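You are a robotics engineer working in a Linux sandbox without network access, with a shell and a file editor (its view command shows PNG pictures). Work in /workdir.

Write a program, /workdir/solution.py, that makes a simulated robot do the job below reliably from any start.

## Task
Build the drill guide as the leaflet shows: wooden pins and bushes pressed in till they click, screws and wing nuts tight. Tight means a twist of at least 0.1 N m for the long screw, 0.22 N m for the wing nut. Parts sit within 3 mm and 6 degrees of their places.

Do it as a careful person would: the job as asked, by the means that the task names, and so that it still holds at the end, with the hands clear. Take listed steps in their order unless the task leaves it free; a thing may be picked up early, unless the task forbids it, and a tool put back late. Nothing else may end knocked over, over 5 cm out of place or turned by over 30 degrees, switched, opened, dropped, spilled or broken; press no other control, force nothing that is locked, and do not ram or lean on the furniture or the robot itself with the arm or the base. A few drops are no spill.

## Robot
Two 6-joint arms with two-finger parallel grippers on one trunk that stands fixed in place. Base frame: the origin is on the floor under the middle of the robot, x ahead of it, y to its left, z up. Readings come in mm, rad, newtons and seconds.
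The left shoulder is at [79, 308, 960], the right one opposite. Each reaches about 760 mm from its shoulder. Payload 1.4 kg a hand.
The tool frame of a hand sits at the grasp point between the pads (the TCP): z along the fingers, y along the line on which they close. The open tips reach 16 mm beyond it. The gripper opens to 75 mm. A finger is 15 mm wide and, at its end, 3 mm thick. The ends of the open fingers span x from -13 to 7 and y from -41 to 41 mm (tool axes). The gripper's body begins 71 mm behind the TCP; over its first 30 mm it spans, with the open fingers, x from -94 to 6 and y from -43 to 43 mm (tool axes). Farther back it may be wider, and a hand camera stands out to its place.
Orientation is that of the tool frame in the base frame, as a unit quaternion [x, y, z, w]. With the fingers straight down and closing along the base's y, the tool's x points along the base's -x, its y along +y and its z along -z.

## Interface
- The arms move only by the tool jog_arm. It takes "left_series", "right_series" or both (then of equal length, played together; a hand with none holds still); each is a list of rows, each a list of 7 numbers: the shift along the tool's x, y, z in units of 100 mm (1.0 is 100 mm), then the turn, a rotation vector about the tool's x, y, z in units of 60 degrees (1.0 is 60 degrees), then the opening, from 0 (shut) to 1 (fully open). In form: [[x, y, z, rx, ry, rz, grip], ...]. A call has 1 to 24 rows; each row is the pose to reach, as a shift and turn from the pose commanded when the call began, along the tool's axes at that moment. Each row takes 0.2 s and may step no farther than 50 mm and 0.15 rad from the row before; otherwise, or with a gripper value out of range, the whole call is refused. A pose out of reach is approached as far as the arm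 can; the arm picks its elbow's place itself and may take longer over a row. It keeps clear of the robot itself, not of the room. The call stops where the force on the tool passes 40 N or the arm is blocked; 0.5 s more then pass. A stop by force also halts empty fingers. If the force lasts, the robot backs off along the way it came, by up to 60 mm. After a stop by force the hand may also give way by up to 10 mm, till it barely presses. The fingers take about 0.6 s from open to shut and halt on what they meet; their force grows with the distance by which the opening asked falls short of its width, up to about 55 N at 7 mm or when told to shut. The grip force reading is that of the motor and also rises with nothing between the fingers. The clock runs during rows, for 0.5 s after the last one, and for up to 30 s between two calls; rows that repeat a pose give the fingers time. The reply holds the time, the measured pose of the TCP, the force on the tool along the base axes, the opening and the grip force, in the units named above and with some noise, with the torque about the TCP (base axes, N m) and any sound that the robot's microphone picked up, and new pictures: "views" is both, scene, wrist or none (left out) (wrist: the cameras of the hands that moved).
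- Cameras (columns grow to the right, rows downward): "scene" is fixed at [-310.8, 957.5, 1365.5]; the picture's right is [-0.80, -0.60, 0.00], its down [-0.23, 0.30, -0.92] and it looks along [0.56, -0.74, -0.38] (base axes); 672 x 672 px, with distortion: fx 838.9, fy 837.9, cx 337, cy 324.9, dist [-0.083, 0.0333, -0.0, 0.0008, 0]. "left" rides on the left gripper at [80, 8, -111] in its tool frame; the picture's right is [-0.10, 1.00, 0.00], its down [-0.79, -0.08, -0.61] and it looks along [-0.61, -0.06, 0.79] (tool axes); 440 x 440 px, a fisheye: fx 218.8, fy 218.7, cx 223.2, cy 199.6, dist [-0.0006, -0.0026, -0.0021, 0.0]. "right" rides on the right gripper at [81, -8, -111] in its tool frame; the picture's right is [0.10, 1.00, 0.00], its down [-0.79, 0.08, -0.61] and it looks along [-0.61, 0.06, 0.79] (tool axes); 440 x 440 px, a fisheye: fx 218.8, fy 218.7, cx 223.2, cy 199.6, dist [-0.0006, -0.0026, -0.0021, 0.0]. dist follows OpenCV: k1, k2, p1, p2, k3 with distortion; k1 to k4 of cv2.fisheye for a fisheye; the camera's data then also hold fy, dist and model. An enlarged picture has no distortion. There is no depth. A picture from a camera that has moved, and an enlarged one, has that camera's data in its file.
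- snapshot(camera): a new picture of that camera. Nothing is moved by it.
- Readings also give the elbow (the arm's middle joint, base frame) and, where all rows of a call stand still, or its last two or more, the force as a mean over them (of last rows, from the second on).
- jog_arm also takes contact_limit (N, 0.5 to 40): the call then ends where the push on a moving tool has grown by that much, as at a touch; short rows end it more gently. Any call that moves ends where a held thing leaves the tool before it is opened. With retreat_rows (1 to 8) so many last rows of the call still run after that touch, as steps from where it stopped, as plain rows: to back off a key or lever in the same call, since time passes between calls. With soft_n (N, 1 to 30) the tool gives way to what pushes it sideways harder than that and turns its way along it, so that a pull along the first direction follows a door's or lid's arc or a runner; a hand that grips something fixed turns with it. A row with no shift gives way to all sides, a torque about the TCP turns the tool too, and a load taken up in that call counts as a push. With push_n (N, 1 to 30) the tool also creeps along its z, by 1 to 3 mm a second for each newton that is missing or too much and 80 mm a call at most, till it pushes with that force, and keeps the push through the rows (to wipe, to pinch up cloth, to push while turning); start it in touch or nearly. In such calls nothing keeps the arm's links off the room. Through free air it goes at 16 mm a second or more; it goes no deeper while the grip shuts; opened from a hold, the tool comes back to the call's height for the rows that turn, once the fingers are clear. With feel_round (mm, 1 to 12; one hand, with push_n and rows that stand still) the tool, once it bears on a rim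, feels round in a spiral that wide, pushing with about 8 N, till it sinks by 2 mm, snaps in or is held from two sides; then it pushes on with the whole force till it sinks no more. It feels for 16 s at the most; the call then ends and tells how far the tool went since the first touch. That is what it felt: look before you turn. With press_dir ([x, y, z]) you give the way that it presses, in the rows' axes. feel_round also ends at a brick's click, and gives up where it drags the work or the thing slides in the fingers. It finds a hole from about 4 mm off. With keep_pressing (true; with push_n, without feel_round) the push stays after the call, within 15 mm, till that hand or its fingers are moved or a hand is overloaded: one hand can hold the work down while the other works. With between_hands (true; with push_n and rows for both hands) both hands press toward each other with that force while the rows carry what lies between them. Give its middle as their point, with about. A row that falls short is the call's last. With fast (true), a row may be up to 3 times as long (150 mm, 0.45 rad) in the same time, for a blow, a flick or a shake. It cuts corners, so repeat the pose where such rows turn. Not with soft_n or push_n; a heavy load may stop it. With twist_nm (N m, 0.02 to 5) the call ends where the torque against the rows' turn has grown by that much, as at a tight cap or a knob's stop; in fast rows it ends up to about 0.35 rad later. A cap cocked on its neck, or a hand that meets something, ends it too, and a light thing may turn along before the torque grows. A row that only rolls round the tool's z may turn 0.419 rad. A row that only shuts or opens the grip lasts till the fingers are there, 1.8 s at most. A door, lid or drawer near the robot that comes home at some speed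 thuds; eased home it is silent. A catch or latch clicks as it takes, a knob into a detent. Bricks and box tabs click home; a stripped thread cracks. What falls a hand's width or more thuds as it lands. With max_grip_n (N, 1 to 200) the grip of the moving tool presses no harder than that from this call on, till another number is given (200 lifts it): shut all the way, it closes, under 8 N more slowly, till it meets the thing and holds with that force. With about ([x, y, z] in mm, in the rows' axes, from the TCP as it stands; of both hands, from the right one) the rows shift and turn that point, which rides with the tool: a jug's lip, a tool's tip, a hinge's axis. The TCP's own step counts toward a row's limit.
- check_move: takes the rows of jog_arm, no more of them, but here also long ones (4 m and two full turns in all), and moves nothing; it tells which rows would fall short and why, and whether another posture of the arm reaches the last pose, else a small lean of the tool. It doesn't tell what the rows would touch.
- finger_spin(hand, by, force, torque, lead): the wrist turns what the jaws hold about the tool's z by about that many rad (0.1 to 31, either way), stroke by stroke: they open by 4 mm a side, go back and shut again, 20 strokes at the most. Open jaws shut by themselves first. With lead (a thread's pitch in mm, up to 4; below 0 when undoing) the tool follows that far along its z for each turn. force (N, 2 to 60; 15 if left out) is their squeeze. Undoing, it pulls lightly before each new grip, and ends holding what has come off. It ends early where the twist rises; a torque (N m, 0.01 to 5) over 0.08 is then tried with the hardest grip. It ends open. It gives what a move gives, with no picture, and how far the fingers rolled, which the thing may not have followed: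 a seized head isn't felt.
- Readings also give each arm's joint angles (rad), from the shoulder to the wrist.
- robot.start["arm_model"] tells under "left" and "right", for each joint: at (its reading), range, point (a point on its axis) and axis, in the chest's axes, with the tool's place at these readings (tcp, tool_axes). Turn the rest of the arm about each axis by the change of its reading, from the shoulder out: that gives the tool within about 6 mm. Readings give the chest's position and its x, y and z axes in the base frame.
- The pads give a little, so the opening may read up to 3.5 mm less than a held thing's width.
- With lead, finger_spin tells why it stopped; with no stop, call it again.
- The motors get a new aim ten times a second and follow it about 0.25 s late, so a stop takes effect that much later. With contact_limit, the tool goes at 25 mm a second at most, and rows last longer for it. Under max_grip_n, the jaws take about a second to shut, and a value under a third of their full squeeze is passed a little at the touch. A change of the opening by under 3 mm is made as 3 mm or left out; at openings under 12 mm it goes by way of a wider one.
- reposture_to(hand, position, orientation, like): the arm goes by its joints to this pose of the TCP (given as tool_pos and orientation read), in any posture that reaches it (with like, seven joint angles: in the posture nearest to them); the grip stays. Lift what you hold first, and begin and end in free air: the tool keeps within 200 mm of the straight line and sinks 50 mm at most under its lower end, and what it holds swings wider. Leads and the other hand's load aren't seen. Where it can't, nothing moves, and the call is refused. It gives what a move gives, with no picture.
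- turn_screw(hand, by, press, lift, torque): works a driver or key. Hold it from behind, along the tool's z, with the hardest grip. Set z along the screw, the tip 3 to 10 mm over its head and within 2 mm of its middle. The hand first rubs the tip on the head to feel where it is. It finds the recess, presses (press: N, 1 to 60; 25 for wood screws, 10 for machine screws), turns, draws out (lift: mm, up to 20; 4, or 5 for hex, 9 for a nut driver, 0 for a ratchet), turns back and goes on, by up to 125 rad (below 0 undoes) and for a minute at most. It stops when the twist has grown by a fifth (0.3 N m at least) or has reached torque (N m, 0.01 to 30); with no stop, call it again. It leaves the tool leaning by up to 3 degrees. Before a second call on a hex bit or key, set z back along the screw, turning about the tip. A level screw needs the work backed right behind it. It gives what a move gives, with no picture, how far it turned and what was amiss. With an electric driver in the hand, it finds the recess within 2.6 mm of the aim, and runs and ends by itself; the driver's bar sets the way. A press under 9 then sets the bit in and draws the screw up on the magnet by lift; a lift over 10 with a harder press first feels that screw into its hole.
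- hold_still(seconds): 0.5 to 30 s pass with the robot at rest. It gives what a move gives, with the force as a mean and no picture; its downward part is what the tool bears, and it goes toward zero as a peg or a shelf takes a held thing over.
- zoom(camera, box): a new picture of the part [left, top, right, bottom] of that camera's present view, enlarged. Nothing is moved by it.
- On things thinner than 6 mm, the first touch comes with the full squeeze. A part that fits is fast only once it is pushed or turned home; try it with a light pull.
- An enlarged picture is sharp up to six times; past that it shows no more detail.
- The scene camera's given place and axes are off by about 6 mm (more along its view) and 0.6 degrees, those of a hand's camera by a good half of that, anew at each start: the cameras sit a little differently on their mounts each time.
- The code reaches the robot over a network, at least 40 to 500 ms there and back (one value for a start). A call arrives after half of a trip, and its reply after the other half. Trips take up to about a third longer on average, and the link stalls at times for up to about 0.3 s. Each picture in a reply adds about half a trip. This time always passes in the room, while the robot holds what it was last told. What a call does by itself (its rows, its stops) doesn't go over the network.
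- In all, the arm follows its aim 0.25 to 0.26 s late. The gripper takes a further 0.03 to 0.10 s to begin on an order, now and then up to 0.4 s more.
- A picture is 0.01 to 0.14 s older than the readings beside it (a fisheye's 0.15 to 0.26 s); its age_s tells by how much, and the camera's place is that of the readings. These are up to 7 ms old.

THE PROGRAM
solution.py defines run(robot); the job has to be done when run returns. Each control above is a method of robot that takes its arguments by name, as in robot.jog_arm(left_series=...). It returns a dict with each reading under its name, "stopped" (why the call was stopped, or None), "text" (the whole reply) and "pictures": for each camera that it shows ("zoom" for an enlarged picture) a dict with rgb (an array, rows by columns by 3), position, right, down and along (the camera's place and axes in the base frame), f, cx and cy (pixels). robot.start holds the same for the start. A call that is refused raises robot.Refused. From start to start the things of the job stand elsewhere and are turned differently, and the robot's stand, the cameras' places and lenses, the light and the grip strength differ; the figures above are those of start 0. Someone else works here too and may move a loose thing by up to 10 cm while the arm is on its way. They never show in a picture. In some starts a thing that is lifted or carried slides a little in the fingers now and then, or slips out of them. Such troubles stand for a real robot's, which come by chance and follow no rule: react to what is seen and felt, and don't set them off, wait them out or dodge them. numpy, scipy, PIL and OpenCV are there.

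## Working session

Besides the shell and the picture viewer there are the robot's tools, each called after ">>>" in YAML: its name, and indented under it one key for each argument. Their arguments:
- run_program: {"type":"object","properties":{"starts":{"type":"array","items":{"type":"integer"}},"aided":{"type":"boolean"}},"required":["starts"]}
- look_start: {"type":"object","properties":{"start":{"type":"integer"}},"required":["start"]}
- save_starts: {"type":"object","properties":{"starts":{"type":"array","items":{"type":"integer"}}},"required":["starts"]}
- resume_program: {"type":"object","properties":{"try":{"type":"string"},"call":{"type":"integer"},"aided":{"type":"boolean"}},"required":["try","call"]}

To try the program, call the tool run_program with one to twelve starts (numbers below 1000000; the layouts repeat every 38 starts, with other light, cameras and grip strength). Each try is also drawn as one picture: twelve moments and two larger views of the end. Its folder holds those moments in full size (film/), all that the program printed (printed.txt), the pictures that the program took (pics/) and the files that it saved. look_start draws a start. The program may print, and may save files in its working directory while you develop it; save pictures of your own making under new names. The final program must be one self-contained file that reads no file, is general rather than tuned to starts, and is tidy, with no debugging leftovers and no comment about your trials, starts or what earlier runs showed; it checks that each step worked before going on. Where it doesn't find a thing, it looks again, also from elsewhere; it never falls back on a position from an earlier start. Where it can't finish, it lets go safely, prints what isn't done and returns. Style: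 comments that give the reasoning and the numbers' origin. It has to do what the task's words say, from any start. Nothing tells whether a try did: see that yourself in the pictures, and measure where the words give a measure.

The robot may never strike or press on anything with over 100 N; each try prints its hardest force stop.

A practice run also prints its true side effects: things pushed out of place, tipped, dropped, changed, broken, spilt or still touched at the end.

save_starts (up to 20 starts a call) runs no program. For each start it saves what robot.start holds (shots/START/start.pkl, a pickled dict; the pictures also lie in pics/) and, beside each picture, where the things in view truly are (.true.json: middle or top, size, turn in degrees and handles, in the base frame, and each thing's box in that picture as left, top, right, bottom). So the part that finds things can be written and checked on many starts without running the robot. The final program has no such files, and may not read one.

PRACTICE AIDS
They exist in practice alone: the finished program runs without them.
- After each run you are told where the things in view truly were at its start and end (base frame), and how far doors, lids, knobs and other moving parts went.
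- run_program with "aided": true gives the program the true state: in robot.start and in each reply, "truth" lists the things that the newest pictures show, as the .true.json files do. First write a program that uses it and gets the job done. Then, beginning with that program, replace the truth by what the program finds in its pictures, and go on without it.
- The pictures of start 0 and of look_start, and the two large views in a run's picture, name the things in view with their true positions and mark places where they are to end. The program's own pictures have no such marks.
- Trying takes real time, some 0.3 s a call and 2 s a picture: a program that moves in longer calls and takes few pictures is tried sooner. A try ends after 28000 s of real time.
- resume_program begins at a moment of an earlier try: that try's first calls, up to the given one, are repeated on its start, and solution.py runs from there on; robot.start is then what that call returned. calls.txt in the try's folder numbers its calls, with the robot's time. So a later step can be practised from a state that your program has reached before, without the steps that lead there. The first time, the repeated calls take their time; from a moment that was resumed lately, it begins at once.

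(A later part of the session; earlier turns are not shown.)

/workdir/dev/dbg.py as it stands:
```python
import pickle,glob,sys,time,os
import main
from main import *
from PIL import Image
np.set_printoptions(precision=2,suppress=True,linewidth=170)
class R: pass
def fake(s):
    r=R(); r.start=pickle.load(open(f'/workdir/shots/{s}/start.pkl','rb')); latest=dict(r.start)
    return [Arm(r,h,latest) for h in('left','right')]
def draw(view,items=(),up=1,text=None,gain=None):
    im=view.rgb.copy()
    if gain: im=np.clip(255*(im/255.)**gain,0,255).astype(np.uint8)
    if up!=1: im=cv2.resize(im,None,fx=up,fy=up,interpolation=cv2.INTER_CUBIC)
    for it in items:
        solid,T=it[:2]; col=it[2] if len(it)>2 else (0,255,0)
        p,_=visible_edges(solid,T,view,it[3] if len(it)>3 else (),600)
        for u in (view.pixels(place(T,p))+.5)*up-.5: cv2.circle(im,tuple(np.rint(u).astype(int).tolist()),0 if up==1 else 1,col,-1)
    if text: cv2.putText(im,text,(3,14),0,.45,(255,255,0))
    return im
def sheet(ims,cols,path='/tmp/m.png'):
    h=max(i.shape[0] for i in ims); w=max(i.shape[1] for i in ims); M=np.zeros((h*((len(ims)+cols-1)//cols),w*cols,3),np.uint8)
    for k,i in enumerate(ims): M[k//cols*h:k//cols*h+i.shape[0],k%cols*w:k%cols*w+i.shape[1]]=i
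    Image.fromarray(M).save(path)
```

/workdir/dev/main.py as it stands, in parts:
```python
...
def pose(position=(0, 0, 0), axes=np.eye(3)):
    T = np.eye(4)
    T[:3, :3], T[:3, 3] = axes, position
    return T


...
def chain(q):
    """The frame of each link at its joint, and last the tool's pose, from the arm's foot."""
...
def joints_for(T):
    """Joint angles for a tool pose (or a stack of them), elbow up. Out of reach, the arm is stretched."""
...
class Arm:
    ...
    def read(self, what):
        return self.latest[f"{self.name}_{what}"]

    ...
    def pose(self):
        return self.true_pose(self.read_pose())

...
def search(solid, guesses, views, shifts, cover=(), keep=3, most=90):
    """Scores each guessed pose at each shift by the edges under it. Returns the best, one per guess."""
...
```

```bash
cd /workdir && cat src/85_board* src/88_search* src/90_job*
```

```text
# ======================================================================================
# Drawing the board into reach
# ======================================================================================

STUDS = np.array([(0, 155, 38), (0, -155, 38)], float)  # where the pads take them, in the board's frame
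FINGER_ROOM = 16.0  # mm beside a slab: for a finger, its play and the error of putting down


def beyond_reach(cell, T):
    """By how much (mm) the worst seat is beyond easy reach with the board at T.

    Up to 515 mm from its foot an arm leans its hand by under 15 degrees; to turn it by half a
    turn there, as a nut needs, it has to be nearer.
    """
    seats = place(T, [seat.local[:3, 3] for seat in SEATS])
    distances = np.min([np.hypot(*(seats - arm.base())[:, :2].T) for arm in cell.arms], 0)
    return (distances - [480 if seat.kind == "wing nut" else 515 for seat in SEATS]).max()


def work_place(cell):
    """Where the board is to stand: no nearer than it has to be, and by a way clear of racks and washers."""
    room, board = distance_plan(FURNITURE + [lathe((36, z), x=x, y=y) for x, y, z in WASHER_PLACES]), cell.board

    def clear(T):
        return all(read_plan(room, place(blend(board.pose, T, share), board.solid.skin)).min() > 12 for share in (1, 0.75, 0.5))

    poses = [flat_pose(x, y, MAT) for x in range(395, 580, 5) for y in range(-180, -30, 5)]
    return min(filter(clear, poses), default=board.pose,
               key=lambda T: max(beyond_reach(cell, T), 0) + 0.1 * gap(T, board.pose)[0])


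def towed(T, stud, point):
    """The board's pose once a stud is drawn to a point: the other end follows like a trailer's axle."""
    for hitch in np.linspace(place(T, stud), point, 12):
        T = flat_pose(0, 0, MAT, heading((hitch - place(T, stud * (1, -1, 1))) * np.sign(stud[1])) - np.pi / 2)
        T = shifted(T, (hitch - place(T, stud)) * (1, 1, 0))
    return T


def free_pull(cell, stud, goal):
    """The shift by which a stud can be drawn towards its place before the board is askew or near something."""
    board, riders = cell.board, cell.on_board()
    room = np.minimum(distance_plan([piece for thing in cell.things if thing not in riders for piece in thing.pieces]),
                      distance_plan(FURNITURE) + FINGER_ROOM - 6)
    least = min(read_plan(room, place(board.pose, board.solid.skin)).min() - 1, FINGER_ROOM)
    most = max(abs(heading(board.pose[:3, 0])), np.radians(9))
    start, shift = place(board.pose, stud), np.zeros(3)
    for point in np.linspace(start, place(goal, stud), 50):
        T = towed(board.pose, stud, point)
        if abs(heading(T[:3, 0])) > most + 0.001 or read_plan(room, place(T, board.solid.skin)).min() < least:
            break
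        shift = (point - start) * (1, 1, 0)
    return shift


def pull(cell, stud, shift):
    """Draws the board along by one of its studs."""
    board, pad = cell.board, 10 * Z
    start = place(board.pose, stud)
    arm, T = reach_for(cell, start, pad, 22, onward=shift)
    cell.travel(arm, shifted(T, 30 * Z), 22)
    if not look_at(cell, arm, board):
        raise Lost(board, "is not where it was seen")
    there = shifted(T, place(board.pose, stud) - start)
    arm.follow(arm.line(there, 5))
    arm.trim(there, 1.5, 3)
    if 4 < arm.grip(0) < 10:
        # The aim is a little high: the board's end had better hang in the fingers than be pressed on the mat.
        end = shifted(T, shift + 2 * Z)
        if not arm.follow(arm.line(end, 6)):
            arm.trim(end, 2.5, 6, 2)
        note("pulled", shift, (arm.pose() - end)[:3, 3], arm.width(), arm.read("contact_force"))
        arm.follow([shifted(arm.pose(), Z * min(T[2, 3] - arm.pose()[2, 3], 0))])
        cell.move(board, towed(board.pose, stud, place(arm.pose(), pad)))
    let_go(cell, arm, 26)
    if not look_at(cell, arm, board):
        raise Lost(board, "has not followed the hand")


def clear_away(cell, corners):
    """Takes the small parts off a stretch of the mat."""
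    room = distance_plan([corners])
    for thing in cell.loose():
        on_mat = np.vstack(thing.pieces)[:, 2].min() < MAT + 5
        if on_mat and read_plan(room, np.vstack(thing.pieces)).min() < FINGER_ROOM + 2:
            move_to(cell, thing, stands_aside(cell, thing, thing.pose))


def front_place(cell, slab, y):
    """The free place for a slab that is nearest the mat's front edge, if that gains 10 mm; else None."""
    others = [piece for other in cell.things if other.kind in SLABS and other is not slab for piece in other.pieces]
    room, half = distance_plan(others + FURNITURE), slab.solid.high[0]
    for x in np.arange(MAT_X[0] - 5 + half, slab.pieces[0][:, 0].max() - half - 10, 2):
        if read_plan(room, place(flat_pose(x, y, MAT), slab.solid.skin)).min() > FINGER_ROOM:
            return flat_pose(x, y, MAT)
    return None


def make_way(cell, goal):
    """Moves the plate or the fence out of the board's way. False where neither can give more room.

    The plate fits on the board, before the pins and best between the studs; the fence does not.
    """
    slabs = [slab for kind in ("plate", "fence") for slab in cell.all(kind) if slab not in cell.on_board()]
    options = [(slab, cell.board.pose @ pose((-39, y, 21))) for slab in slabs if slab.kind == "plate" for y in (0, -80, 80)]
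    options += [(slab, front_place(cell, slab, goal[1, 3])) for slab in slabs]
    for slab, T in options:
        if T is not None and slab_in_reach(cell, T):
            clear_away(cell, place(T, slab.solid.corners))
            if move_to(cell, slab, Places(cell, slab, flips(slab.kind, T))):
                return True
    return False


def slab_in_reach(cell, T):
    """A slab is gripped across, so the hand cannot lean forward to reach it: 510 mm ahead is the limit."""
    return T[0, 3] - np.mean([arm.base()[0] for arm in cell.arms]) < 510


def bring_board(cell):
    """Draws the board to where the hands can work on it, or as far as the fence lying before it needs.

    While the fence's seat is in reach, fence and plate are left lying: built in, they are out of the way.
    """
    board, goal = cell.board, work_place(cell)
    if beyond_reach(cell, board.pose) < max(beyond_reach(cell, goal), 0) + 20:
        return
    way = np.vstack([place(T, board.solid.corners) for T in (board.pose, goal)])
    cell.lane = [np.vstack([way, place(goal, board.solid.corners) * (0, 1, 1) + X * MAT_X[0]])]
    for _ in range(24):
        if np.linalg.norm(place(board.pose, STUDS) - place(goal, STUDS), axis=1).max() < 14:
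            break
        clear_away(cell, np.vstack([place(T, board.solid.corners) for T in (board.pose, goal)]))
        stud, shift = max(((stud, free_pull(cell, stud, goal)) for stud in STUDS), key=lambda pair: np.linalg.norm(pair[1]))
        if np.linalg.norm(shift) > 7:
            pull(cell, stud, shift)
        elif slab_in_reach(cell, board.pose @ pose((65, 0, 0))) or not make_way(cell, goal):
            break


# ======================================================================================
# Looking for what is missing
# ======================================================================================

def look_from(cell, point, height, swing=0):
    """Brings the nearer hand over a point, turned aside by `swing` degrees. Returns its arm."""
    arm = min(cell.arms, key=lambda arm: np.linalg.norm(point - arm.base()))
    T = cell.viewpoint(arm, *(point + height * Z), np.degrees(heading(point - arm.base())) + swing, 10)
    if T is None:
        raise Trouble(f"no camera gets a view of the place {point.round()}")
    cell.travel(arm, T, 75)
    return arm


def views_round(cell, point):
    """Pictures of all within 12 cm of a point. The camera trails the fingers, so they go beyond it."""
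    points = [np.clip(point + (x, y, 0), (400, -490, MAT), (600, 400, MAT)) for x, y in ((-10, 0), (40, 75), (110, 0), (40, -75))]
    return [look_from(cell, point, 110).snapshot() for point in points]


def work_shape(cell):
    """The board with the slabs that are built onto it, as one shape."""
    slabs = [thing for thing in cell.things if thing is cell.board or thing.seat and thing.kind in SLABS]
    return Solid.joined([(thing.solid, inverse(cell.board.pose) @ thing.pose) for thing in slabs])


def seek_work(cell, views):
    """Looks for the board up to 10 cm from its known place. Returns how far (mm) it is found to have moved."""
    board, solid = cell.board, work_shape(cell)
    cover = [(arm.held.solid, arm.pose() @ arm.hold) for arm in cell.arms if arm.held]
    guesses = [board.pose @ flat_pose(*point, yaw) for point in grid(90, 30) for yaw in np.radians(np.arange(-12, 13, 3))]
    guesses = search(solid, guesses, views, grid(18, 3), cover, keep=5, most=120)
    T, support = max((slab_fit(solid, T, views, cover, 4) for T in guesses), key=lambda result: result[1])
    known = slab_fit(solid, board.pose, views, cover)[1]
    note("seek", (views[0], solid, T), support, known, (T - board.pose)[:3, 3], np.degrees(heading(T[:3, 0])))
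    if support < max(known + 0.1, SURE_SLAB):
        return 0.0
    moved = np.linalg.norm(place(T, STUDS) - place(board.pose, STUDS), axis=1).max()
    cell.move(board, T)
    return moved


def slab_guesses(cell, slab, views):
    """Poses of a slab, the best borne out first: by its colour or its holes, and where it last was."""
    if slab.kind == "plate":
        found = [[find_pattern(view, dark_spots(view), PLATE_HOLES, top + 12, 9) for view in views] for top in (MAT, MAT + 21)]
        rough = [commonest([T for T, *_ in filter(None, level)]) for level in found if any(level)]
    else:
        rough = [T for T in [find_slab(views, slab.kind)] if T is not None]
    settled = [settle_slab(work_shape(cell) if slab is cell.board else slab.solid, T, views) for T in rough + [slab.pose]]
    return [T for T, _ in sorted(settled, key=lambda result: -result[1])]


def look_for(cell, thing, views):
    """Moves a thing to where the pictures show one that is not known. Each such place is checked from close by."""
    if thing.kind in SLABS:
        guesses = slab_guesses(cell, thing, views)
    else:
        guesses = [found.pose for found in find_parts(cell, thing.kind, 4, views, on_slabs=True)]
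    for T in guesses:
        cell.move(thing, T)
        if look_at(cell, look_from(cell, thing.middle, 100 if thing.kind in SLABS else 45), thing):
            thing.lost = False
            return True
    return False


def fallen_in(cell, thing):
    """Whether a part that was lost over the seat that is to be filled next is in that seat."""
    for seat in [seat for seat in SEATS if all(other.seat is not seat for other in cell.things)][:1]:
        home, last = cell.board.pose @ seat.local, thing.pose
        if seat.kind == thing.kind and np.hypot(*(thing.middle - home[:3, 3])[:2]) < 20:
            thing.seat, thing.pose = seat, nearest_alike(thing.kind, home, last)
            thing.lost = measure(cell, look_from(cell, thing.middle, 45), thing)[1] < SURE_SLAB
            if not thing.lost:
                return True
            thing.seat, thing.pose = None, last
    return False


def find_again(cell, thing):
    """Looks round a lost thing's last place, then everywhere. A part that is not found is struck off."""
    views = views_round(cell, thing.middle)
    if read_plan(distance_plan(cell.board.pieces), thing.middle) < 40:  # it may be the board that has moved
        seek_work(cell, views)
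    if fallen_in(cell, thing):
        return
    if thing is not cell.board:
        cell.things.remove(thing)
    if not (look_for(cell, thing, views) or look_for(cell, thing, tour(cell))):
        raise Trouble(f"the {thing.kind} is nowhere to be seen")
    if thing is not cell.board:
        cell.things.append(thing)


def next_part(cell, seat):
    """The loose part that is likely to get to a seat most easily. If none is known, one is looked for."""
    things = [thing for thing in cell.all(seat.kind) if not thing.seat]
    if not things:
        things = [Thing(seat.kind, cell.board.pose)]
        if not look_for(cell, things[0], tour(cell)):
            raise Trouble(f"no {seat.kind} is to be seen")
        cell.things += things
    goal = place(cell.board.pose, seat.local[:3, 3])
    return min(things, key=lambda thing: 200 * thing.failures + 2 * min(tilt_of(thing.pose), 90) + np.linalg.norm(thing.middle - goal))


# ======================================================================================
# The job
# ======================================================================================

def take_stock(cell):
    """Calibrates the arms and finds the parts. Pins and washers are first looked for in their holders."""
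    cell.things = []
    for arm in cell.arms:
        arm.errors = 0 * arm.errors
        arm.anchor()
    views, fingers = survey(cell)
    poses = calibrate(cell, views, fingers)
    if "board" not in poses:
        raise Trouble("the board is nowhere to be seen")
    cell.things = [Thing(kind, T) for kind, T in poses.items()]
    cell.things += [Thing("pin", pose(point)) for point in PIN_PLACES] + [Thing("washer", pose(point)) for point in WASHER_PLACES]
    # The plainest first: what is known is left out of the search for the rest.
    for kind in ("stop block", "blue bush", "red bush", "index pin", "wing nut", "screw"):
        cell.things += find_parts(cell, kind, sum(seat.kind == kind for seat in SEATS), views)
    note("stock", -1, [(t.kind, *t.middle.round().tolist(), round(tilt_of(t.pose))) for t in cell.things], cell)


def height_in_seat(cell, thing, arm=None):
    """How high a part stands over its seat. It is looked at from several sides before it counts as lost."""
    for swing in (0, -40, 40) if arm is None else (None, 0, -40, 40):
        if swing is not None:
            arm = look_from(cell, thing.middle, 45, swing)
        height, support = measure(cell, arm, thing)
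        if support > SURE:
            return height
    thing.seat = None
    raise Lost(thing, "is not in its seat")


def put_in(cell, seat):
    """Sets a part loosely into a seat. Returns the part, and the arm that is over it."""
    thing = next_part(cell, seat)
    arm, target = deliver(cell, thing, seat)
    setting, arm.heard = Setting(cell, arm, seat, target), ""
    if not (setting.set_in() or setting.set_in()):
        thing.failures += 1
        raise Trouble(f"the {seat.kind} does not go in")
    let_go(cell, arm, arm.width() + 12)
    thing.seat, thing.clicked, thing.failures = seat, "snap" in arm.heard, 0
    thing.pose = nearest_alike(seat.kind, cell.board.pose @ seat.local, thing.pose)
    return thing, arm


def build_in(cell, seat):
    """Fills a seat and makes its part fast. Called again after trouble, it goes on where it was."""
    seated = [(thing, None) for thing in cell.things if thing.seat is seat]
    thing, arm = seated[0] if seated else put_in(cell, seat)
    height = height_in_seat(cell, thing, arm)
    if seat.kind == "screw":
        done = tighten_screw(cell, thing)
    elif seat.kind == "wing nut":
        done = tighten_nut(cell, thing)
    elif seat.kind == "pin" or "bush" in seat.kind:
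        height = height if thing.clicked else press(cell, thing, min(32 + 7 * thing.failures, 46))
        # A click may have gone unheard: a part that lies flush after three hard pushes is home.
        done = thing.clicked or thing.failures >= 2 and height < 1
    else:
        done = height < 1.5 or press(cell, thing, min(12 + 8 * thing.failures, 28)) < 2.5
    if not done:
        thing.failures += 1
        if seat.kind == "stop block" and thing.failures > 1 and height > 10:  # it hangs on the fence: it is set in anew
            thing.seat, thing.failures = None, 0
        raise Trouble(f"the {seat.kind} is not home")


def free_hands(cell):
    """Puts down what the hands hold, and opens them where they are shut on something fixed."""
    for arm in cell.arms:
        thing = arm.held
        if thing and arm.width() < 1.5:
            thing.pose, thing.lost, arm.held = let_down(cell, thing.kind, arm.pose() @ arm.hold, thing), True, None
        if arm.held:
            arm.rise(32)  # it may be in a hole or over a stud
            set_aside(cell, arm)
        elif arm.opening == 0:
            let_go(cell, arm, arm.width() + 12)


def persist(cell, robot, step, *arguments):
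    """Does a step. After trouble the hands are freed, lost things are found, and it is begun anew."""
    for _ in range(10):
        try:
            free_hands(cell)
            for thing in [thing for thing in cell.things if thing.lost]:
                find_again(cell, thing)
            step(cell, *arguments)
            return True
        except (Trouble, robot.Refused) as trouble:
            print(f"Trouble: {trouble}")
            note("TROUBLE", trouble)
    return False


def stand_clear(cell):
    for arm in cell.arms:
        cell.park(arm)


def run(robot):
    cell, undone = Cell(robot), list(SEATS)
    if persist(cell, robot, take_stock):
        for seat in SEATS:
            # The board is drawn near before the first step, and again once fence and plate are on it.
            if seat is SEATS[0] or seat is SEATS[4]:
                persist(cell, robot, bring_board)
                cell.lane = []
            if not persist(cell, robot, build_in, seat):
                break
            undone.remove(seat)
            note("DONE", SEATS.index(seat), seat.kind, cell)
    for thing in cell.things:
        thing.lost = False
    persist(cell, robot, stand_clear)
    print(f"Not done: {', '.join(seat.kind for seat in undone)}." if undone else "The drill guide is built.")
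```

```bash
cd /workdir && cat dev/ex.py | head -120; grep -h -o "row [0-9]*: the arm would [a-z' ]*" runs/07*/log.txt | sed 's/row [0-9]*//' | sort | uniq -c; grep -c "meet the robot" runs/074*/log.txt; grep "meet the robot" runs/074_start1/log.txt | head -1 | cut -c1-1500
```

```text
"""dev-only: restore a saved cell in a resumed run; notes go to the printout and to picture sheets"""
import sys,time,pickle; sys.path.insert(0,'/workdir/dev')
import main
from main import *
from rec import *
from dbg import draw,sheet
np.set_printoptions(precision=1,suppress=True,linewidth=170)
IMS=[]; STATE={'quiet':()}
def note(*what):
    out=[]; pics=[]
    for w in what:
        if isinstance(w,Cell): keep(w,'s%s'%what[1],quiet=True); out.append('t=%.0f cpu=%.0f'%(w.left.latest['time'],time.process_time()))
        elif isinstance(w,list) and len(w) and isinstance(w[0],View): pass
        elif isinstance(w,tuple) and len(w) and isinstance(w[0],View): pics.append(w)
        elif isinstance(w,(float,np.floating)): out.append('%.2f'%w)
        else: out.append(str(w))
    r=STATE.get('r'); line=f"[{r.n if r else ''}] "+' '.join(out)
    for w in pics:
        items=[(w[i],w[i+1],c) for i,c in zip(range(1,len(w),2),((0,255,0),(255,0,255),(0,255,255)))]
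        IMS.append(cv2.resize(draw(w[0],items,text=line[:50]),(440,440))); line+=f' #{len(IMS)-1}'
        cv2.imwrite(f'n{len(IMS)-1:03d}.jpg',IMS[-1][...,::-1]); 
        if STATE.get('views') and len(w)>1:
            v=copy.copy(w[0]); v.field=None; v.arm=None; pickle.dump((what[:2] if isinstance(what[1],str) else what[:1],v,w[2]),open(f'v{len(IMS)-1:03d}.pk','wb'))
        if STATE.get('lean'): IMS[-1]=None
    if r: r.log.write('  NOTE '+line+'\n'); r.log.flush()
    if str(what[0]) not in STATE['quiet']: print(line)
main.note=note
def restore(robot,path,n=None):
    d=pickle.load(open(path,'rb')); cell=d['cell']; r=Rec(robot,n or d['n']); STATE['r']=r
    pad(cell)
    latest=cell.left.latest; latest.update(robot.start)
    for a in cell.arms:
        a.robot=r; a.latest=latest; a.free=getattr(a,"free",0.); a.heard=""; a.span=a.width()
        if n or not d.get('aims'): a.anchor()
    for t in cell.things: t.failures=getattr(t,"failures",0); t.lost=getattr(t,"lost",False); t.solid=SOLIDS[t.kind]; t.seat=getattr(t,'seat',None); t.pose=pose(t.pose[:3,3],Rotation.from_matrix(t.pose[:3,:3]).as_matrix())
    return cell,r,d
def keep(cell,name,quiet=False,**kw):
    r=cell.left.robot; lat=cell.left.latest; pics=lat.pop('pictures',None); save(dict(cell=cell,n=r.n,aims=True,**kw),name+'.pk')
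    if not quiet: note('state',name,'call',r.n)
def desc(T): return np.r_[T[:3,3],np.degrees(turn_vector(T))]
def extra(arm):
    t=arm.latest['text']; return [l[:110] for l in t.split('\n') if not l.startswith(('left_','right_','chest','time','left joints','right joints','stops so far'))]
def kinds(cell,kind): return [t for t in cell.things if t.kind==kind]
def load_view(arm,stem,width=28):
    import json
    d=json.load(open(stem+'.json')); d['rgb']=cv2.imread(stem+'.png')[...,::-1].copy(); arm.latest[f'{arm.name}_gripper_width']=width
    if 'dist' not in d and 'zoom' not in stem: d={**arm.lens,**d}
    return View(arm,d)
def unpickle(path):
    d=pickle.load(open(path,'rb'))
    for t in d['cell'].things: t.solid=SOLIDS[t.kind]; t.failures=0; t.lost=False
    pad(d["cell"])
    return d
def pad(cell):
    cell.lane=getattr(cell,'lane',[])
    for t in cell.things: t.clicked=getattr(t,'clicked',False); t.seat=getattr(t,'seat',None)
    for a in cell.arms: a.free=getattr(a,'free',0.); a.heard=''; a.held=getattr(a,'held',None)
    for a in cell.arms: a.errors=np.r_[a.errors,np.zeros(len(ERROR_SPREAD)-len(a.errors))]

QUIET=('lower','slide','push','in hand','work','look','stroke','state','pressed','high','plan','grip','felt','hop','pushed','wiggled','caught','HEARD','stock','pulled','calibrated','DONE')
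def whole(robot,quiet=QUIET):
    """the whole job with a log"""
    r=Rec(robot); STATE.update(r=r,quiet=quiet,lean=True); main.print=lambda *a:note('SAY',*a) if not str(a[0]).startswith('Trouble') else None
    try: main.run(r)
    finally: note('END','t=%.0f cpu=%.0f'%(r.time,time.process_time()))
def onward(robot,path,quiet=QUIET,last=19):
    """the rest of the job from a kept state"""
    cell,r,d=restore(robot,path); STATE.update(quiet=quiet,lean=True); main.print=lambda *a:None
    for i,seat in enumerate(SEATS[:last+1]):
        if i<=int(os.path.basename(path)[1:-3]): continue
        if i in(0,4): persist(cell,r,bring_board)
        if not persist(cell,r,build_in,seat): break
        note('DONE',i,seat.kind,cell)
    for t in cell.things: t.lost=False
    persist(cell,r,stand_clear); note('END',i)

class Enough(BaseException): pass
def trial(robot,seats=range(20),cap=4300,tries=5,before=None,quiet=QUIET):
    """the job, or some of its seats; a seat that fails is skipped; ends at a simulated time"""
    import traceback
    r=Rec(robot); STATE.update(r=r,quiet=quiet+('seek',),lean=True); main.print=lambda *a:None
    cell=Cell(r)
    def keep_on(step,*args):
        for _ in range(tries):
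            if r.time>cap: raise Enough
            try:
                free_hands(cell)
                for t in [t for t in cell.things if t.lost]: find_again(cell,t)
                step(cell,*args); return True
            except (Trouble,r.Refused) as e: note('TROUBLE',e)
            except Exception: note('BUG',traceback.format_exc()[-700:])
        return False
    try:
        keep_on(take_stock)
        for i in seats:
            if i in (0,4) or (i>4 and 4 not in seats and i==min(k for k in seats if k>4)): keep_on(bring_board); cell.lane=[]
            if i==0 and before: keep_on(before)
            if keep_on(build_in,SEATS[i]): note('DONE',i,SEATS[i].kind,cell)
            else:
                note('FAILED',i,SEATS[i].kind)
                if i<4: break
    except Enough: note('CAP')
    try:
        for t in cell.things: t.lost=False
        free_hands(cell); stand_clear(cell)
    finally: note('END','t=%.0f cpu=%.0f'%(r.time,time.process_time()))
def start_number():
    import re
    m=re.search(r'start(\d+)',os.getcwd()); return int(m.group(1)) if m else -1
def washer_flat(cell):
    t=cell.all('washer')[0]
    if t.middle[2]>748: note('washer to mat',move_to(cell,t,stands_aside(cell,t,t.pose)),t.middle)
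     15 : the arm would meet the other arm
     69 : the arm would meet the robot's body
runs/074_start1/log.txt:30
runs/074_start10/log.txt:0
runs/074_start11/log.txt:0
runs/074_start12/log.txt:0
runs/074_start13/log.txt:0
runs/074_start15/log.txt:6
runs/074_start19/log.txt:18
runs/074_start3/log.txt:0
runs/074_start6/log.txt:15
runs/074_start7/log.txt:0
runs/074_start8/log.txt:0
runs/074_start9/log.txt:0
1515 jog_arm r n=11 [14.2, 106.9, 48.0, 0.7, -1.9, -3.1, 0.0] {} -> t=2668.3 p=[312.5, -15.7, 810.4] F=[-1.5, -0.3, 4.4] T=[-0.08, 0.02, -0.06] w=9.2/55.1 {'right hand out of reach, approached as far as the arm can': "row 7 (row 7: the arm would meet the robot's body; short by 8.0 mm and 0.0 rad)", "right joints allow a turn about the tool's z of": [0.873, 0.0]}
```

```bash
cd /workdir && cat src/20_bench* && sed -n 1,205p src/60_parts*
```

```text
# ======================================================================================
# The bench and its parts, measured from pictures
# ======================================================================================
# All places are in the bench's frame, which is tied to the wooden racks that are fixed on
# the mat: x away from the robot, y to its left, z up from the floor. Where each arm stands
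# in this frame is part of its calibration.

MAT = 742.0
TABLE = 730.0
MAT_X, MAT_Y = (320.0, 860.0), (-562.0, 338.0)

# Holes as (x, y, z, diameter), in the frame of what they are drilled in.
RACK_HOLES = np.array([(405, 168 + 40 * i, 756, 13) for i in range(4)]
                      + [(460, 188 + 40 * i, 756, 13) for i in range(3)]
                      + [(525, 162, 758, 6), (525, 204, 758, 6)], float)
BOARD_HOLES = np.array([(40, y, 21, d) for y, d in ((-80, 6), (-48, 10), (48, 10), (80, 6))], float)
PLATE_HOLES = np.array([(-13, 32 * i, 12, 12.2) for i in range(-3, 4)]
                       + [(10, y, 12, d) for y, d in ((-80, 6.8), (-48, 10.6), (48, 10.6), (80, 6.8))]
                       + [(11, 0, 12, 8.6)], float)
FENCE_HOLES = np.array([(0, y, 20, d) for y, d in ((-80, 6.6), (-48, 10.6), (48, 10.6), (80, 6.6))], float)


def rings(holes):
    return [(*hole, 1) for hole in holes]


# Each part has its origin in the middle of its lowest face, and z pointing up as built in.
WING = ((6.3, 1.7), (11.5, 3.7), (19.2, 13.9), (19.2, 19.8), (12.7, 20.9), (6.7, 11.4))  # (radius, height)
BUSH = [lathe((8.2, 0), (9.3, 0.8), (9.3, 2.3)), lathe((12, 2.3), (12, 10)), lathe((18, 10), (18, 21))]
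SOLIDS = {
    "board": Solid([block((-65, 65), (-180, 180), (3, 21))]
                   + [lathe((8, 21), (8, 49.2), (6.4, 50), y=y) for y in (-155, 155)], rings(BOARD_HOLES), 2.5),
    "fence": Solid([block((-15, 15), (-180, 180), (0, 20))], rings(FENCE_HOLES), 2.5),
    "plate": Solid([block((-25, 25), (-114, 114), (0, 12))], rings(PLATE_HOLES), 2.5),
    "pin": Solid([lathe((7, 0), (10, 2.5), (10, 41.5), (7, 44))]),
    "screw": Solid([lathe((4.4, 0), (6, 0.8), (6, 38)), lathe((11, 38), (11, 41), (9, 42))]),
    "blue bush": Solid(BUSH, [(0, 0, 21, 5.7, 1), (0, 0, 0, 5.7, -1)]),
    "red bush": Solid(BUSH, [(0, 0, 21, 7.7, 1), (0, 0, 0, 7.7, -1)]),
    "stop block": Solid([block((-24.5, 24.5), (-18, 18), (0, 20))], [(0, 0, 20, 9.8, 1), (0, 0, 0, 9.8, -1)]),
    "washer": Solid([lathe((24, 0), (24, 2))], [(0, 0, 2, 8.4, 1)]),
    "wing nut": Solid([lathe((15.8, 0), (15.8, 10.5))]
                      + [np.array([(x, side * r, z) for r, z in WING for x in (-1.9, 1.9)]) for side in (-1, 1)],
                      [(0, 0, 10.5, 8.6, 1), (0, 0, 0, 8.6, -1)]),
    "index pin": Solid([lathe((6.4, 0), (8, 0.8), (8, 10)), lathe((12, 10), (12, 24)),
                        lathe((20, 24), (20, 37), (12, 41))]),
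}

WEIGHTS = {"fence": 1.5, "plate": 3.0}  # N; the other parts are too light to make the arm sag

PIN_PLACES = [(525, 246, MAT), (525, 288, MAT)]
WASHER_PLACES = [(475, -362, 752), (475, -422, 752)]
SUPPORTS = [block((312, 1000), (-570, 1200), (690, TABLE)), block(MAT_X, MAT_Y, (TABLE, MAT))]
RACKS = [block((391, 419), (148, 308), (MAT, 756)), block((446, 474), (168, 288), (MAT, 756)),
         block((511, 539), (100, 308), (MAT, 758))]
FURNITURE = RACKS + [
    *[lathe((14, MAT), (14, z), x=x, y=y) for x, y, z in WASHER_PLACES],  # the washers' pegs
    *[lathe((7, z), (7, z + 8), x=x, y=y) for x, y, z in WASHER_PLACES],
    block((625, 685), (118, 318), (MAT, 812)),  # the tool stand and its two drivers, which turn at a touch
    lathe((44, 812), (44, 955), x=655, y=178),
    lathe((68, 812), (68, 1005), x=655, y=260),
    np.vstack([block((665, 900), (-325, 100), (MAT,)), block((770, 900), (-325, 100), (1030,))]),  # the leaflet
    block((560, 657), (343, 454), (TABLE, 752)),  # the tray and the other kit behind it
    block((680, 900), (330, 480), (TABLE, 900)),
    block((-200, 1000), (-800, -595), (0, 1500)),  # the wall
]
RACK_SHAPES = Solid(RACKS, spacing=10)
BENCH = Solid(RACKS + [block(MAT_X, MAT_Y, (TABLE, MAT))] + [lathe((24, z), (24, z + 2), x=x, y=y) for x, y, z in WASHER_PLACES],
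              rings(RACK_HOLES), 4)


# ======================================================================================
# Finding the loose parts
# ======================================================================================

# The tilts (degrees from upright) at which each kind can rest: on an end, on its side,
# on head and tip, or leaning on something.
TILTS = {
    "blue bush": (0, 25, 48, 72, 90, 180), "red bush": (0, 25, 48, 72, 90, 180),
    "index pin": (0, 30, 55, 75, 90, 180), "screw": (86, 70, 100), "pin": (90, 0),
    "wing nut": (90, 0, 60, 115), "stop block": (0,), "washer": (0, 30, 55, 75), "fence": (0,), "plate": (0,),
}
PAINTED = {"blue bush", "red bush", "index pin", "stop block"}
ROUND = {"blue bush", "red bush", "index pin", "screw", "pin", "washer"}


def floor_at(cell, points, *without):
    """The height of what lies under each point: table, mat, or a slab lying on the mat."""
    on_mat = (points[:, 0] > MAT_X[0]) & (points[:, 1] > MAT_Y[0]) & (points[:, 1] < MAT_Y[1])
    height = np.where(on_mat, MAT, TABLE)
    for thing in cell.things:
        if thing.kind in ("board", "fence", "plate") and thing not in without:
            corners = thing.solid.parts[0]
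            local = place(inverse(thing.pose), points)
            top = thing.pose[2, 3] + corners[:, 2].max()
            above = (abs(local[:, :2]) < corners[:, :2].max(0)).all(1) & (points[:, 2] > top - 6)
            height = np.where(above, np.maximum(height, top), height)
    return height


def let_down(cell, kind, T, *without):
    """A part's pose moved straight up or down till it touches what it lies on."""
    for x, y, z in WASHER_PLACES:
        if kind == "washer" and np.hypot(T[0, 3] - x, T[1, 3] - y) < 14 and abs(T[2, 2]) > 0.95:
            return shifted(T, Z * (z - T[2, 3]))
    floor = floor_at(cell, place(T, SOLIDS[kind].middle[None]), *without)[0]
    return shifted(T, Z * (floor - place(T, SOLIDS[kind].corners)[:, 2].min()))


def resting(cell, kind, middle, tilt, yaw, *without, roll=0):
    """A part rolled about its z axis, tilted about its y axis, turned (degrees), and let down at a place."""
    axes = Rotation.from_euler("ZYZ", (yaw, tilt, roll), degrees=True).as_matrix()
    return let_down(cell, kind, pose(middle, axes) @ pose(-SOLIDS[kind].middle), *without)


def rest_poses(cell, kind, middle, *without):
    """All the ways in which a part may rest about a place."""
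    step = {"screw": 5, "stop block": 6}.get(kind, 15)
    poses = []
    for tilt in TILTS[kind]:
        level = tilt % 180 == 0
        yaws = [0] if level and kind in ROUND else range(0, 180 if level else 360, step)
        rolls = (0, -18, 18) if (kind, tilt) == ("wing nut", 90) else (0,)  # it rolls till a wing touches
        poses += [resting(cell, kind, middle, tilt, yaw, *without, roll=roll) for yaw in yaws for roll in rolls]
    return poses


def tilt_of(T):
    return np.degrees(np.arccos(np.clip(T[2, 2], -1, 1)))


def resting_freedom(kind, T, rays):
    """How a resting part's pose is uncertain. Along the rays it may move to make up for its size."""
    turns = [] if kind in ROUND else [0.15 * Z]
    if 10 < tilt_of(T) < 170:
        tipping = unit(np.cross(Z, T[:3, 2]))
        turns = [0.15 * Z, 0.1 * tipping] if kind in ROUND else [0.15 * Z, 0.01 * tipping, 0.03 * T[:3, 2]]
    return freedom((4 * X, 4 * Y, *rays), turns)


def neighbours(cell, thing, middle, reach=70):
    """What may hide a part at this place, for `cover`."""
    near = [other for other in cell.things if other is not thing
            and np.linalg.norm(other.middle - middle) < other.solid.radius + reach]
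    return [(other.solid, other.pose) for other in near] + [(RACK_SHAPES, np.eye(4))]


def painted(kind, logs, glare=0.0):
    """Where colours (logarithms of red, green and blue) are those of a kind's paint or wood."""
    red, green, blue = np.moveaxis(logs, -1, 0)
    return {"blue bush": np.minimum(blue - red - 0.45, blue - green - 0.15),
            "index pin": np.minimum(green - blue - 0.65, 0.4 - red + green),
            "pin": np.minimum(red - blue - 0.25, green)}.get(kind, red - green - 0.55) > -glare


def sureness(kind, T, support, views, cover):
    """0 to 1: the support of a pose, less where little of the part shows or its colour is missing."""
    solid, shares, colours = SOLIDS[kind], [], []
    for view in views:
        edges = solid.edges(place(inverse(T), view.eye))[0]
        shares.append(len(visible_edges(solid, T, view, cover, len(edges) + 1)[0]) / len(edges))
        if kind in PAINTED:
            head = solid.parts[-1]
            points = place(T, np.vstack([head.mean(0) + (head - head.mean(0)) * (s, s, 0.9) for s in (0.55, 0.85)]))
            seen = view.shows(points) & ~screened(place(inverse(T), points), place(inverse(T), view.eye), solid.pieces[:-1])
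            for other, there in cover:
                seen &= ~screened(place(inverse(there), points), place(inverse(there), view.eye), other.pieces)
            columns, rows = np.rint(view.pixels(points[seen])).astype(int).T
            colours += list(painted(kind, np.log(view.rgb[rows, columns] + 8.0), glare=0.25))
    colour = np.sum(colours) / (len(colours) + 1) if kind in PAINTED else 1
    return support * np.sqrt(min(np.mean(shares) / 0.8, 1)) * min(0.15 + colour, 1)


def recognise(cell, kind, middle, views, shifts, thing=None):
    """The rest pose near a place that the pictures bear out best, and how sure that is."""
    solid, cover = SOLIDS[kind], neighbours(cell, thing, middle)
    others = cell.obstacles(thing)

    def refined(T):
        # A part's size in a picture is a poor guide to its range (3 % are 4 mm): what it rests on tells that.
        ray = unit(sum(unit(middle - view.eye) for view in views))
        T, support = fit(solid, T, views, resting_freedom(kind, T, [ray]), 2, cover)
        if 0.5 < tilt_of(T) < 12:  # nothing rests at so slight a tilt
            return refined(let_down(cell, kind, swung(T, place(T, solid.middle), np.cross(T[:3, 2], Z)), thing))
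        farther = (let_down(cell, kind, T, thing) - T)[2, 3] / ray[2]
        rests = shifted(T, ray * farther)
        # The camera's place is good to some 3 mm, so the part may seem that far inside something.
        inside = max(-others.clearance(place(rests, solid.skin)) - 3, 0)
        balanced = kind == "wing nut" and abs(T[2, 1]) < 0.15 and tilt_of(T) > 75  # level wings are rare
        return rests, sureness(kind, T, support, views, cover) - 0.08 * inside - 0.03 * max(abs(farther) - 6, 0) - 0.04 * balanced

    guesses = search(solid, rest_poses(cell, kind, middle, thing), views, shifts, cover, keep=12)
    if thing:
        guesses += search(solid, [let_down(cell, kind, thing.pose, thing)], views, shifts, cover)
    return max(map(refined, guesses), key=lambda result: result[1])


def peaks(values, spacing, least, most):
    """The highest values of a plan, a spacing apart, with their places."""
    values, found = values.copy(), []
    while len(found) < most and values.max() > least:
        i, j = np.unravel_index(values.argmax(), values.shape)
        found.append((values[i, j], np.array([PLAN_X[i], PLAN_Y[j], 0])))
        cv2.circle(values, (int(j), int(i)), spacing, 0, -1)
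    return found


def disc(size):
    return cv2.getStructuringElement(cv2.MORPH_ELLIPSE, (size, size))


def gleams(plan, seen):
    """0 to 1 for bare metal: it is bluer than the mat, and has narrow highlights, as no shadow has."""
    # What runs on for 70 mm along x or y is the mat's edge or grain, so it is taken away.
    odd = [plan - median_filter(plan[::2, ::2], size).repeat(2, 0).repeat(2, 1)[:, :len(PLAN_Y)]
           for size in ((35, 1, 1), (1, 35, 1))]
    hue = np.min([cv2.GaussianBlur(d @ (-0.4, -0.6, 1), (0, 0), 0.8) for d in odd], 0)
    narrow = cv2.morphologyEx(np.float32(np.where(seen, plan[..., 1], 3)), cv2.MORPH_TOPHAT, disc(9))
    highlight = np.min([narrow] + [abs(d[..., 1]) for d in odd], 0)
    seen = seen & (PLAN_X[:, None] > MAT_X[0] + 1) & (PLAN_Y > MAT_Y[0] + 3) & (plan @ (-1, 0, 1) < 0.5)
    return np.float32(np.clip(np.maximum(hue, 0) / 0.07 + highlight / 0.3 - 0.2, 0, 1) * seen)


def likely_places(cell, kind, views, most, slab=None):
    """Where a plan of the mat, or of a slab's top, shows a kind's colour or, for bare metal, a gleam of its shape."""
    level = slab.pieces[0][:, 2].max() if slab else MAT
    known = [piece for thing in cell.things for piece in thing.pieces if piece[:, 2].max() > level + 1]
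    plan, seen = mosaic(views, level + (4 if kind == "screw" else 10), known + FURNITURE)
    if slab:
        seen &= distance_plan(slab.pieces[:1]) < 1
    return [(likeness, point + Z * (level + 10)) for likeness, point in likely_cells(kind, plan * seen[..., None] if slab else plan, seen, most)]


def likely_cells(kind, plan, seen, most):
    if kind in ("wing nut", "washer"):
        return peaks(cv2.GaussianBlur(gleams(plan, seen), (0, 0), 7), 28, 0.15, most)
    if kind == "screw":
        values, streaks = gleams(plan, seen), []
        x, y = np.mgrid[-20:21, -20:21]
        for yaw in np.radians(np.arange(0, 180, 12)):
            along, across = abs(x * np.cos(yaw) + y * np.sin(yaw)), abs(y * np.cos(yaw) - x * np.sin(yaw))
            bar, flanks = (along < 17) & (across < 2.6), (along < 14) & (across > 6) & (across < 12)
            streaks.append(cv2.filter2D(values, -1, np.float32(bar / bar.sum() - 1.5 * flanks / flanks.sum())))
        return peaks(np.max(streaks, 0), 22, 0.12, most)
    colour = painted(kind, plan)
    # Stop blocks and red bushes differ in size: only a block, its hole filled, holds a 31 mm disc.
    wide = cv2.morphologyEx(np.uint8(binary_fill_holes(colour)), cv2.MORPH_OPEN, disc(31))
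    colour = wide if kind == "stop block" else colour & (cv2.dilate(wide, disc(25)) == 0)
    size = 12 if kind == "stop block" else 5
    return peaks(cv2.GaussianBlur(np.float32(colour), (0, 0), size), 3 * size, 0.2, most)


def best_views(views, point, count=3):
    around = point + circle(12, 0, count=6)
    merit = [view.shows(around).mean() ** 2 * view.scale(point) * unit(view.eye - point)[2] for view in views]
    return [views[i] for i in np.argsort(merit)[::-1][:count] if merit[i] > 0.6 * max(merit) > 0]


def find_parts(cell, kind, count, views, on_slabs=False):
    """Up to `count` parts of a kind that the cell does not know of yet, the clearest first."""
    found, places = [], likely_places(cell, kind, views, count + 3)
    for slab in (thing for thing in cell.things if on_slabs and thing.kind in SLABS):
        places += likely_places(cell, kind, views, 2, slab)
    for likeness, middle in places:
        chosen = best_views(views, middle)
        if chosen:
            T, support = recognise(cell, kind, middle, chosen, grid(10, 1.5))
            found.append((likeness * support, T))
    things = []
    for _, T in sorted(found, key=lambda result: -result[0]):
        thing = Thing(kind, T)
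        if all(np.linalg.norm(thing.middle - other.middle) > 14 for other in things + cell.things):
            things.append(thing)
    return things[:count]
```

```bash
cd /workdir && cat > /tmp/body.py <<'E'
import sys,re,ast; sys.path.insert(0,'/workdir/dev')
from main import *
np.set_printoptions(precision=2,suppress=True,linewidth=170)
import glob
seen=set()
for f in sorted(glob.glob('runs/07[0-4]*/log.txt')):
    L=open(f).read().split('\n')
    for i,l in enumerate(L):
        if 'the arm would meet' in l or ('out of reach' in l and 'NOTE' not in l):
            why=re.search(r'row \d+ \((.*?)\)',l); 
            nx=[m for m in L[i+1:i+4] if 'reposture_to' in m]
            if not nx: continue
            a=ast.literal_eval(re.search(r"(\{'hand.*?\})",nx[0]).group(1))
            key=(f,tuple(np.round(np.array(a['position'])/15)))
            if key in seen: continue
            seen.add(key)
            R=Rotation.from_quat(a['orientation']).as_matrix(); p=np.array(a['position']); s=1 if a['hand']=='left' else -1
            T=pose(p-(60,300*s,960),R); q=joints_for(T); fr=chain(q)
            print(f[5:17],l.split()[0],a['hand'],why and why.group(1)[6:],'\n   tcp',p,'cam',(p+R@(80,8*s,-111)).round(),'wristp',(fr[3][:3,3]+(60,300*s,960)).round(),'wristy',(fr[4][:3,3]+(60,300*s,960)).round(),'elbow',(fr[2][:3,3]+(60,300*s,960)).round(),'q',q, 'z',R[:,2],'x',R[:,0])
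E
OMP_NUM_THREADS=1 python /tmp/body.py
```

```text
074_start1/l 1515 right  the arm would meet the robot's body; short by 8.0 mm and 0.0 rad 
   tcp [312.5 -15.7 810.4] cam [ 230. -115.  856.] wristp [145. -52. 945.] wristy [162.  -3. 893.] elbow [ 114. -141. 1179.] q [ 1.24  0.59  0.83 -0.64 -0.87 -0.75] z [ 0.87  0.18 -0.46] x [ 0.13 -0.98 -0.15]
074_start1/l 1577 right : the arm would meet the robot's body; short by 14.0 mm and 0.0 rad 
   tcp [314.9 -83.8 798.6] cam [ 200. -147.  840.] wristp [167. -50. 950.] wristy [180. -20. 883.] elbow [ 126. -146. 1179.] q [ 1.17  0.59  0.79 -0.27 -1.04 -0.28] z [ 0.88 -0.13 -0.46] x [-0.25 -0.95 -0.21]
074_start1/l 1606 right  the arm would meet the robot's body; short by 3.0 mm and 0.0 rad 
   tcp [315.7 -81.6 799.8] cam [ 202. -147.  839.] wristp [165. -53. 950.] wristy [179. -21. 884.] elbow [ 125. -147. 1180.] q [ 1.17  0.59  0.81 -0.31 -1.03 -0.31] z [ 0.89 -0.11 -0.45] x [-0.23 -0.95 -0.22]
074_start1/l 1664 right : the arm would meet the robot's body; short by 5.0 mm and 0.0 rad 
   tcp [ 314.8 -134.4  800. ] cam [ 201. -199.  840.] wristp [ 159. -109.  946.] wristy [178. -73. 884.] elbow [ 129. -166. 1189.] q [ 1.09  0.52  1.04 -0.57 -1.   -0.43] z [ 0.89 -0.12 -0.45] x [-0.24 -0.95 -0.21]
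074_start1/l 1699 right : the arm would meet the robot's body; short by 5.0 mm and 0.0 rad 
   tcp [314.1 -85.1 807.6] cam [ 207. -164.  839.] wristp [150. -89. 946.] wristy [169. -44. 890.] elbow [ 121. -158. 1187.] q [ 1.17  0.54  0.97 -0.65 -0.98 -0.49] z [ 0.91  0.01 -0.42] x [-0.12 -0.95 -0.28]
074_start1/l 1766 right  the arm would meet the robot's body; short by 6.0 mm and 0.0 rad 
   tcp [312.6 -62.4 807.7] cam [ 206. -142.  840.] wristp [151. -63. 949.] wristy [168. -21. 890.] elbow [ 118. -150. 1183.] q [ 1.2   0.56  0.87 -0.52 -1.   -0.44] z [ 0.9   0.   -0.43] x [-0.12 -0.96 -0.27]
074_start11/ 1163 left : the arm would meet the other arm; short by 14.0 mm and 0.017 rad 
   tcp [ 347.5 -216.5  840.3] cam [327. -92. 893.] wristp [ 319. -137. 1069.] wristy [ 338. -169. 1005.] elbow [ 190.   80. 1079.] q [-1.04  1.1  -0.82  0.77 -0.16  0.26] z [ 0.11 -0.51 -0.85] x [-0.2   0.83 -0.52]
074_start15/ 2060 right : the arm would meet the robot's body; short by 7.0 mm and 0.0 rad 
   tcp [313.8  63.  808.2] cam [231. -33. 860.] wristp [153.  37. 951.] wristy [165.  81. 892.] elbow [ 113. -108. 1154.] q [ 1.3   0.75  0.43 -0.27 -0.92 -0.66] z [ 0.86  0.15 -0.48] x [ 0.12 -0.99 -0.1 ]
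074_start19/ 1843 right : the arm would meet the robot's body; short by 17.0 mm and 0.0 rad 
   tcp [307.3 100.6 817.2] cam [240.  -6. 871.] wristp [143.  46. 950.] wristy [155.  97. 898.] elbow [ 107. -103. 1151.] q [ 1.33  0.76  0.4  -0.37 -0.85 -0.85] z [ 0.84  0.28 -0.47] x [ 0.28 -0.96 -0.07]
074_start19/ 1845 right  the arm would meet the robot's body; short by 12.0 mm and 0.0 rad 
   tcp [307.6 100.1 816.5] cam [241.  -7. 870.] wristp [144.  45. 950.] wristy [156.  96. 897.] elbow [ 108. -103. 1151.] q [ 1.33  0.76  0.4  -0.37 -0.85 -0.85] z [ 0.84  0.28 -0.47] x [ 0.28 -0.96 -0.07]
074_start19/ 1870 right : the arm would meet the robot's body; short by 4.0 mm and 0.0 rad 
   tcp [303.6 100.2 819.2] cam [223.   8. 880.] wristp [145.  84. 962.] wristy [153. 123. 900.] elbow [ 106.  -91. 1139.] q [ 1.35  0.82  0.2  -0.02 -0.96 -0.67] z [ 0.87  0.13 -0.48] x [ 0.14 -0.99  0.  ]
074_start19/ 1964 right  the arm would meet the robot's body; short by 13.0 mm and 0.0 rad 
   tcp [314.1 143.4 783.5] cam [353.  26. 843.] wristp [190. -33. 900.] wristy [219.  25. 864.] elbow [ 154. -107. 1138.] q [ 1.12  0.83  0.65 -0.97  0.06 -1.59] z [ 0.33  0.81 -0.48] x [ 0.92 -0.38 -0.01]
074_start19/ 1998 left : the arm would meet the robot's body; short by 5.0 mm and 0.035 rad 
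   tcp [319.8 -32.7 781.8] cam [241.  63. 840.] wristp [167. -11. 942.] wristy [181. -52. 882.] elbow [ 124.  114. 1156.] q [-1.24  0.73  0.52 -0.3   0.8   0.62] z [ 0.81 -0.15 -0.56] x [ 0.08  0.99 -0.13]
074_start6/l 1783 right : the arm would meet the robot's body; short by 7.0 mm and 0.0 rad 
   tcp [316.8 -19.1 817. ] cam [ 238. -117.  872.] wristp [145. -56. 944.] wristy [163.  -6. 892.] elbow [ 115. -142. 1179.] q [ 1.23  0.59  0.85 -0.67 -0.87 -0.9 ] z [ 0.88  0.18 -0.45] x [ 0.19 -0.98 -0.03]
074_start6/l 1816 right : the arm would meet the robot's body; short by 5.0 mm and 0.0 rad 
   tcp [315.6  15.5 815.4] cam [210. -62. 855.] wristp [157.  26. 953.] wristy [168.  62. 890.] elbow [ 115. -114. 1159.] q [ 1.28  0.72  0.47 -0.15 -1.08 -0.42] z [ 0.91 -0.02 -0.41] x [-0.09 -0.98 -0.16]
074_start6/l 1878 right : the arm would meet the robot's body; short by 10.0 mm and 0.0 rad 
   tcp [315.9  34.3 817.1] cam [233. -59. 873.] wristp [149.  10. 949.] wristy [163.  55. 892.] elbow [ 112. -119. 1163.] q [ 1.29  0.69  0.56 -0.38 -0.95 -0.79] z [ 0.88  0.13 -0.45] x [ 0.15 -0.99 -0.01]
```

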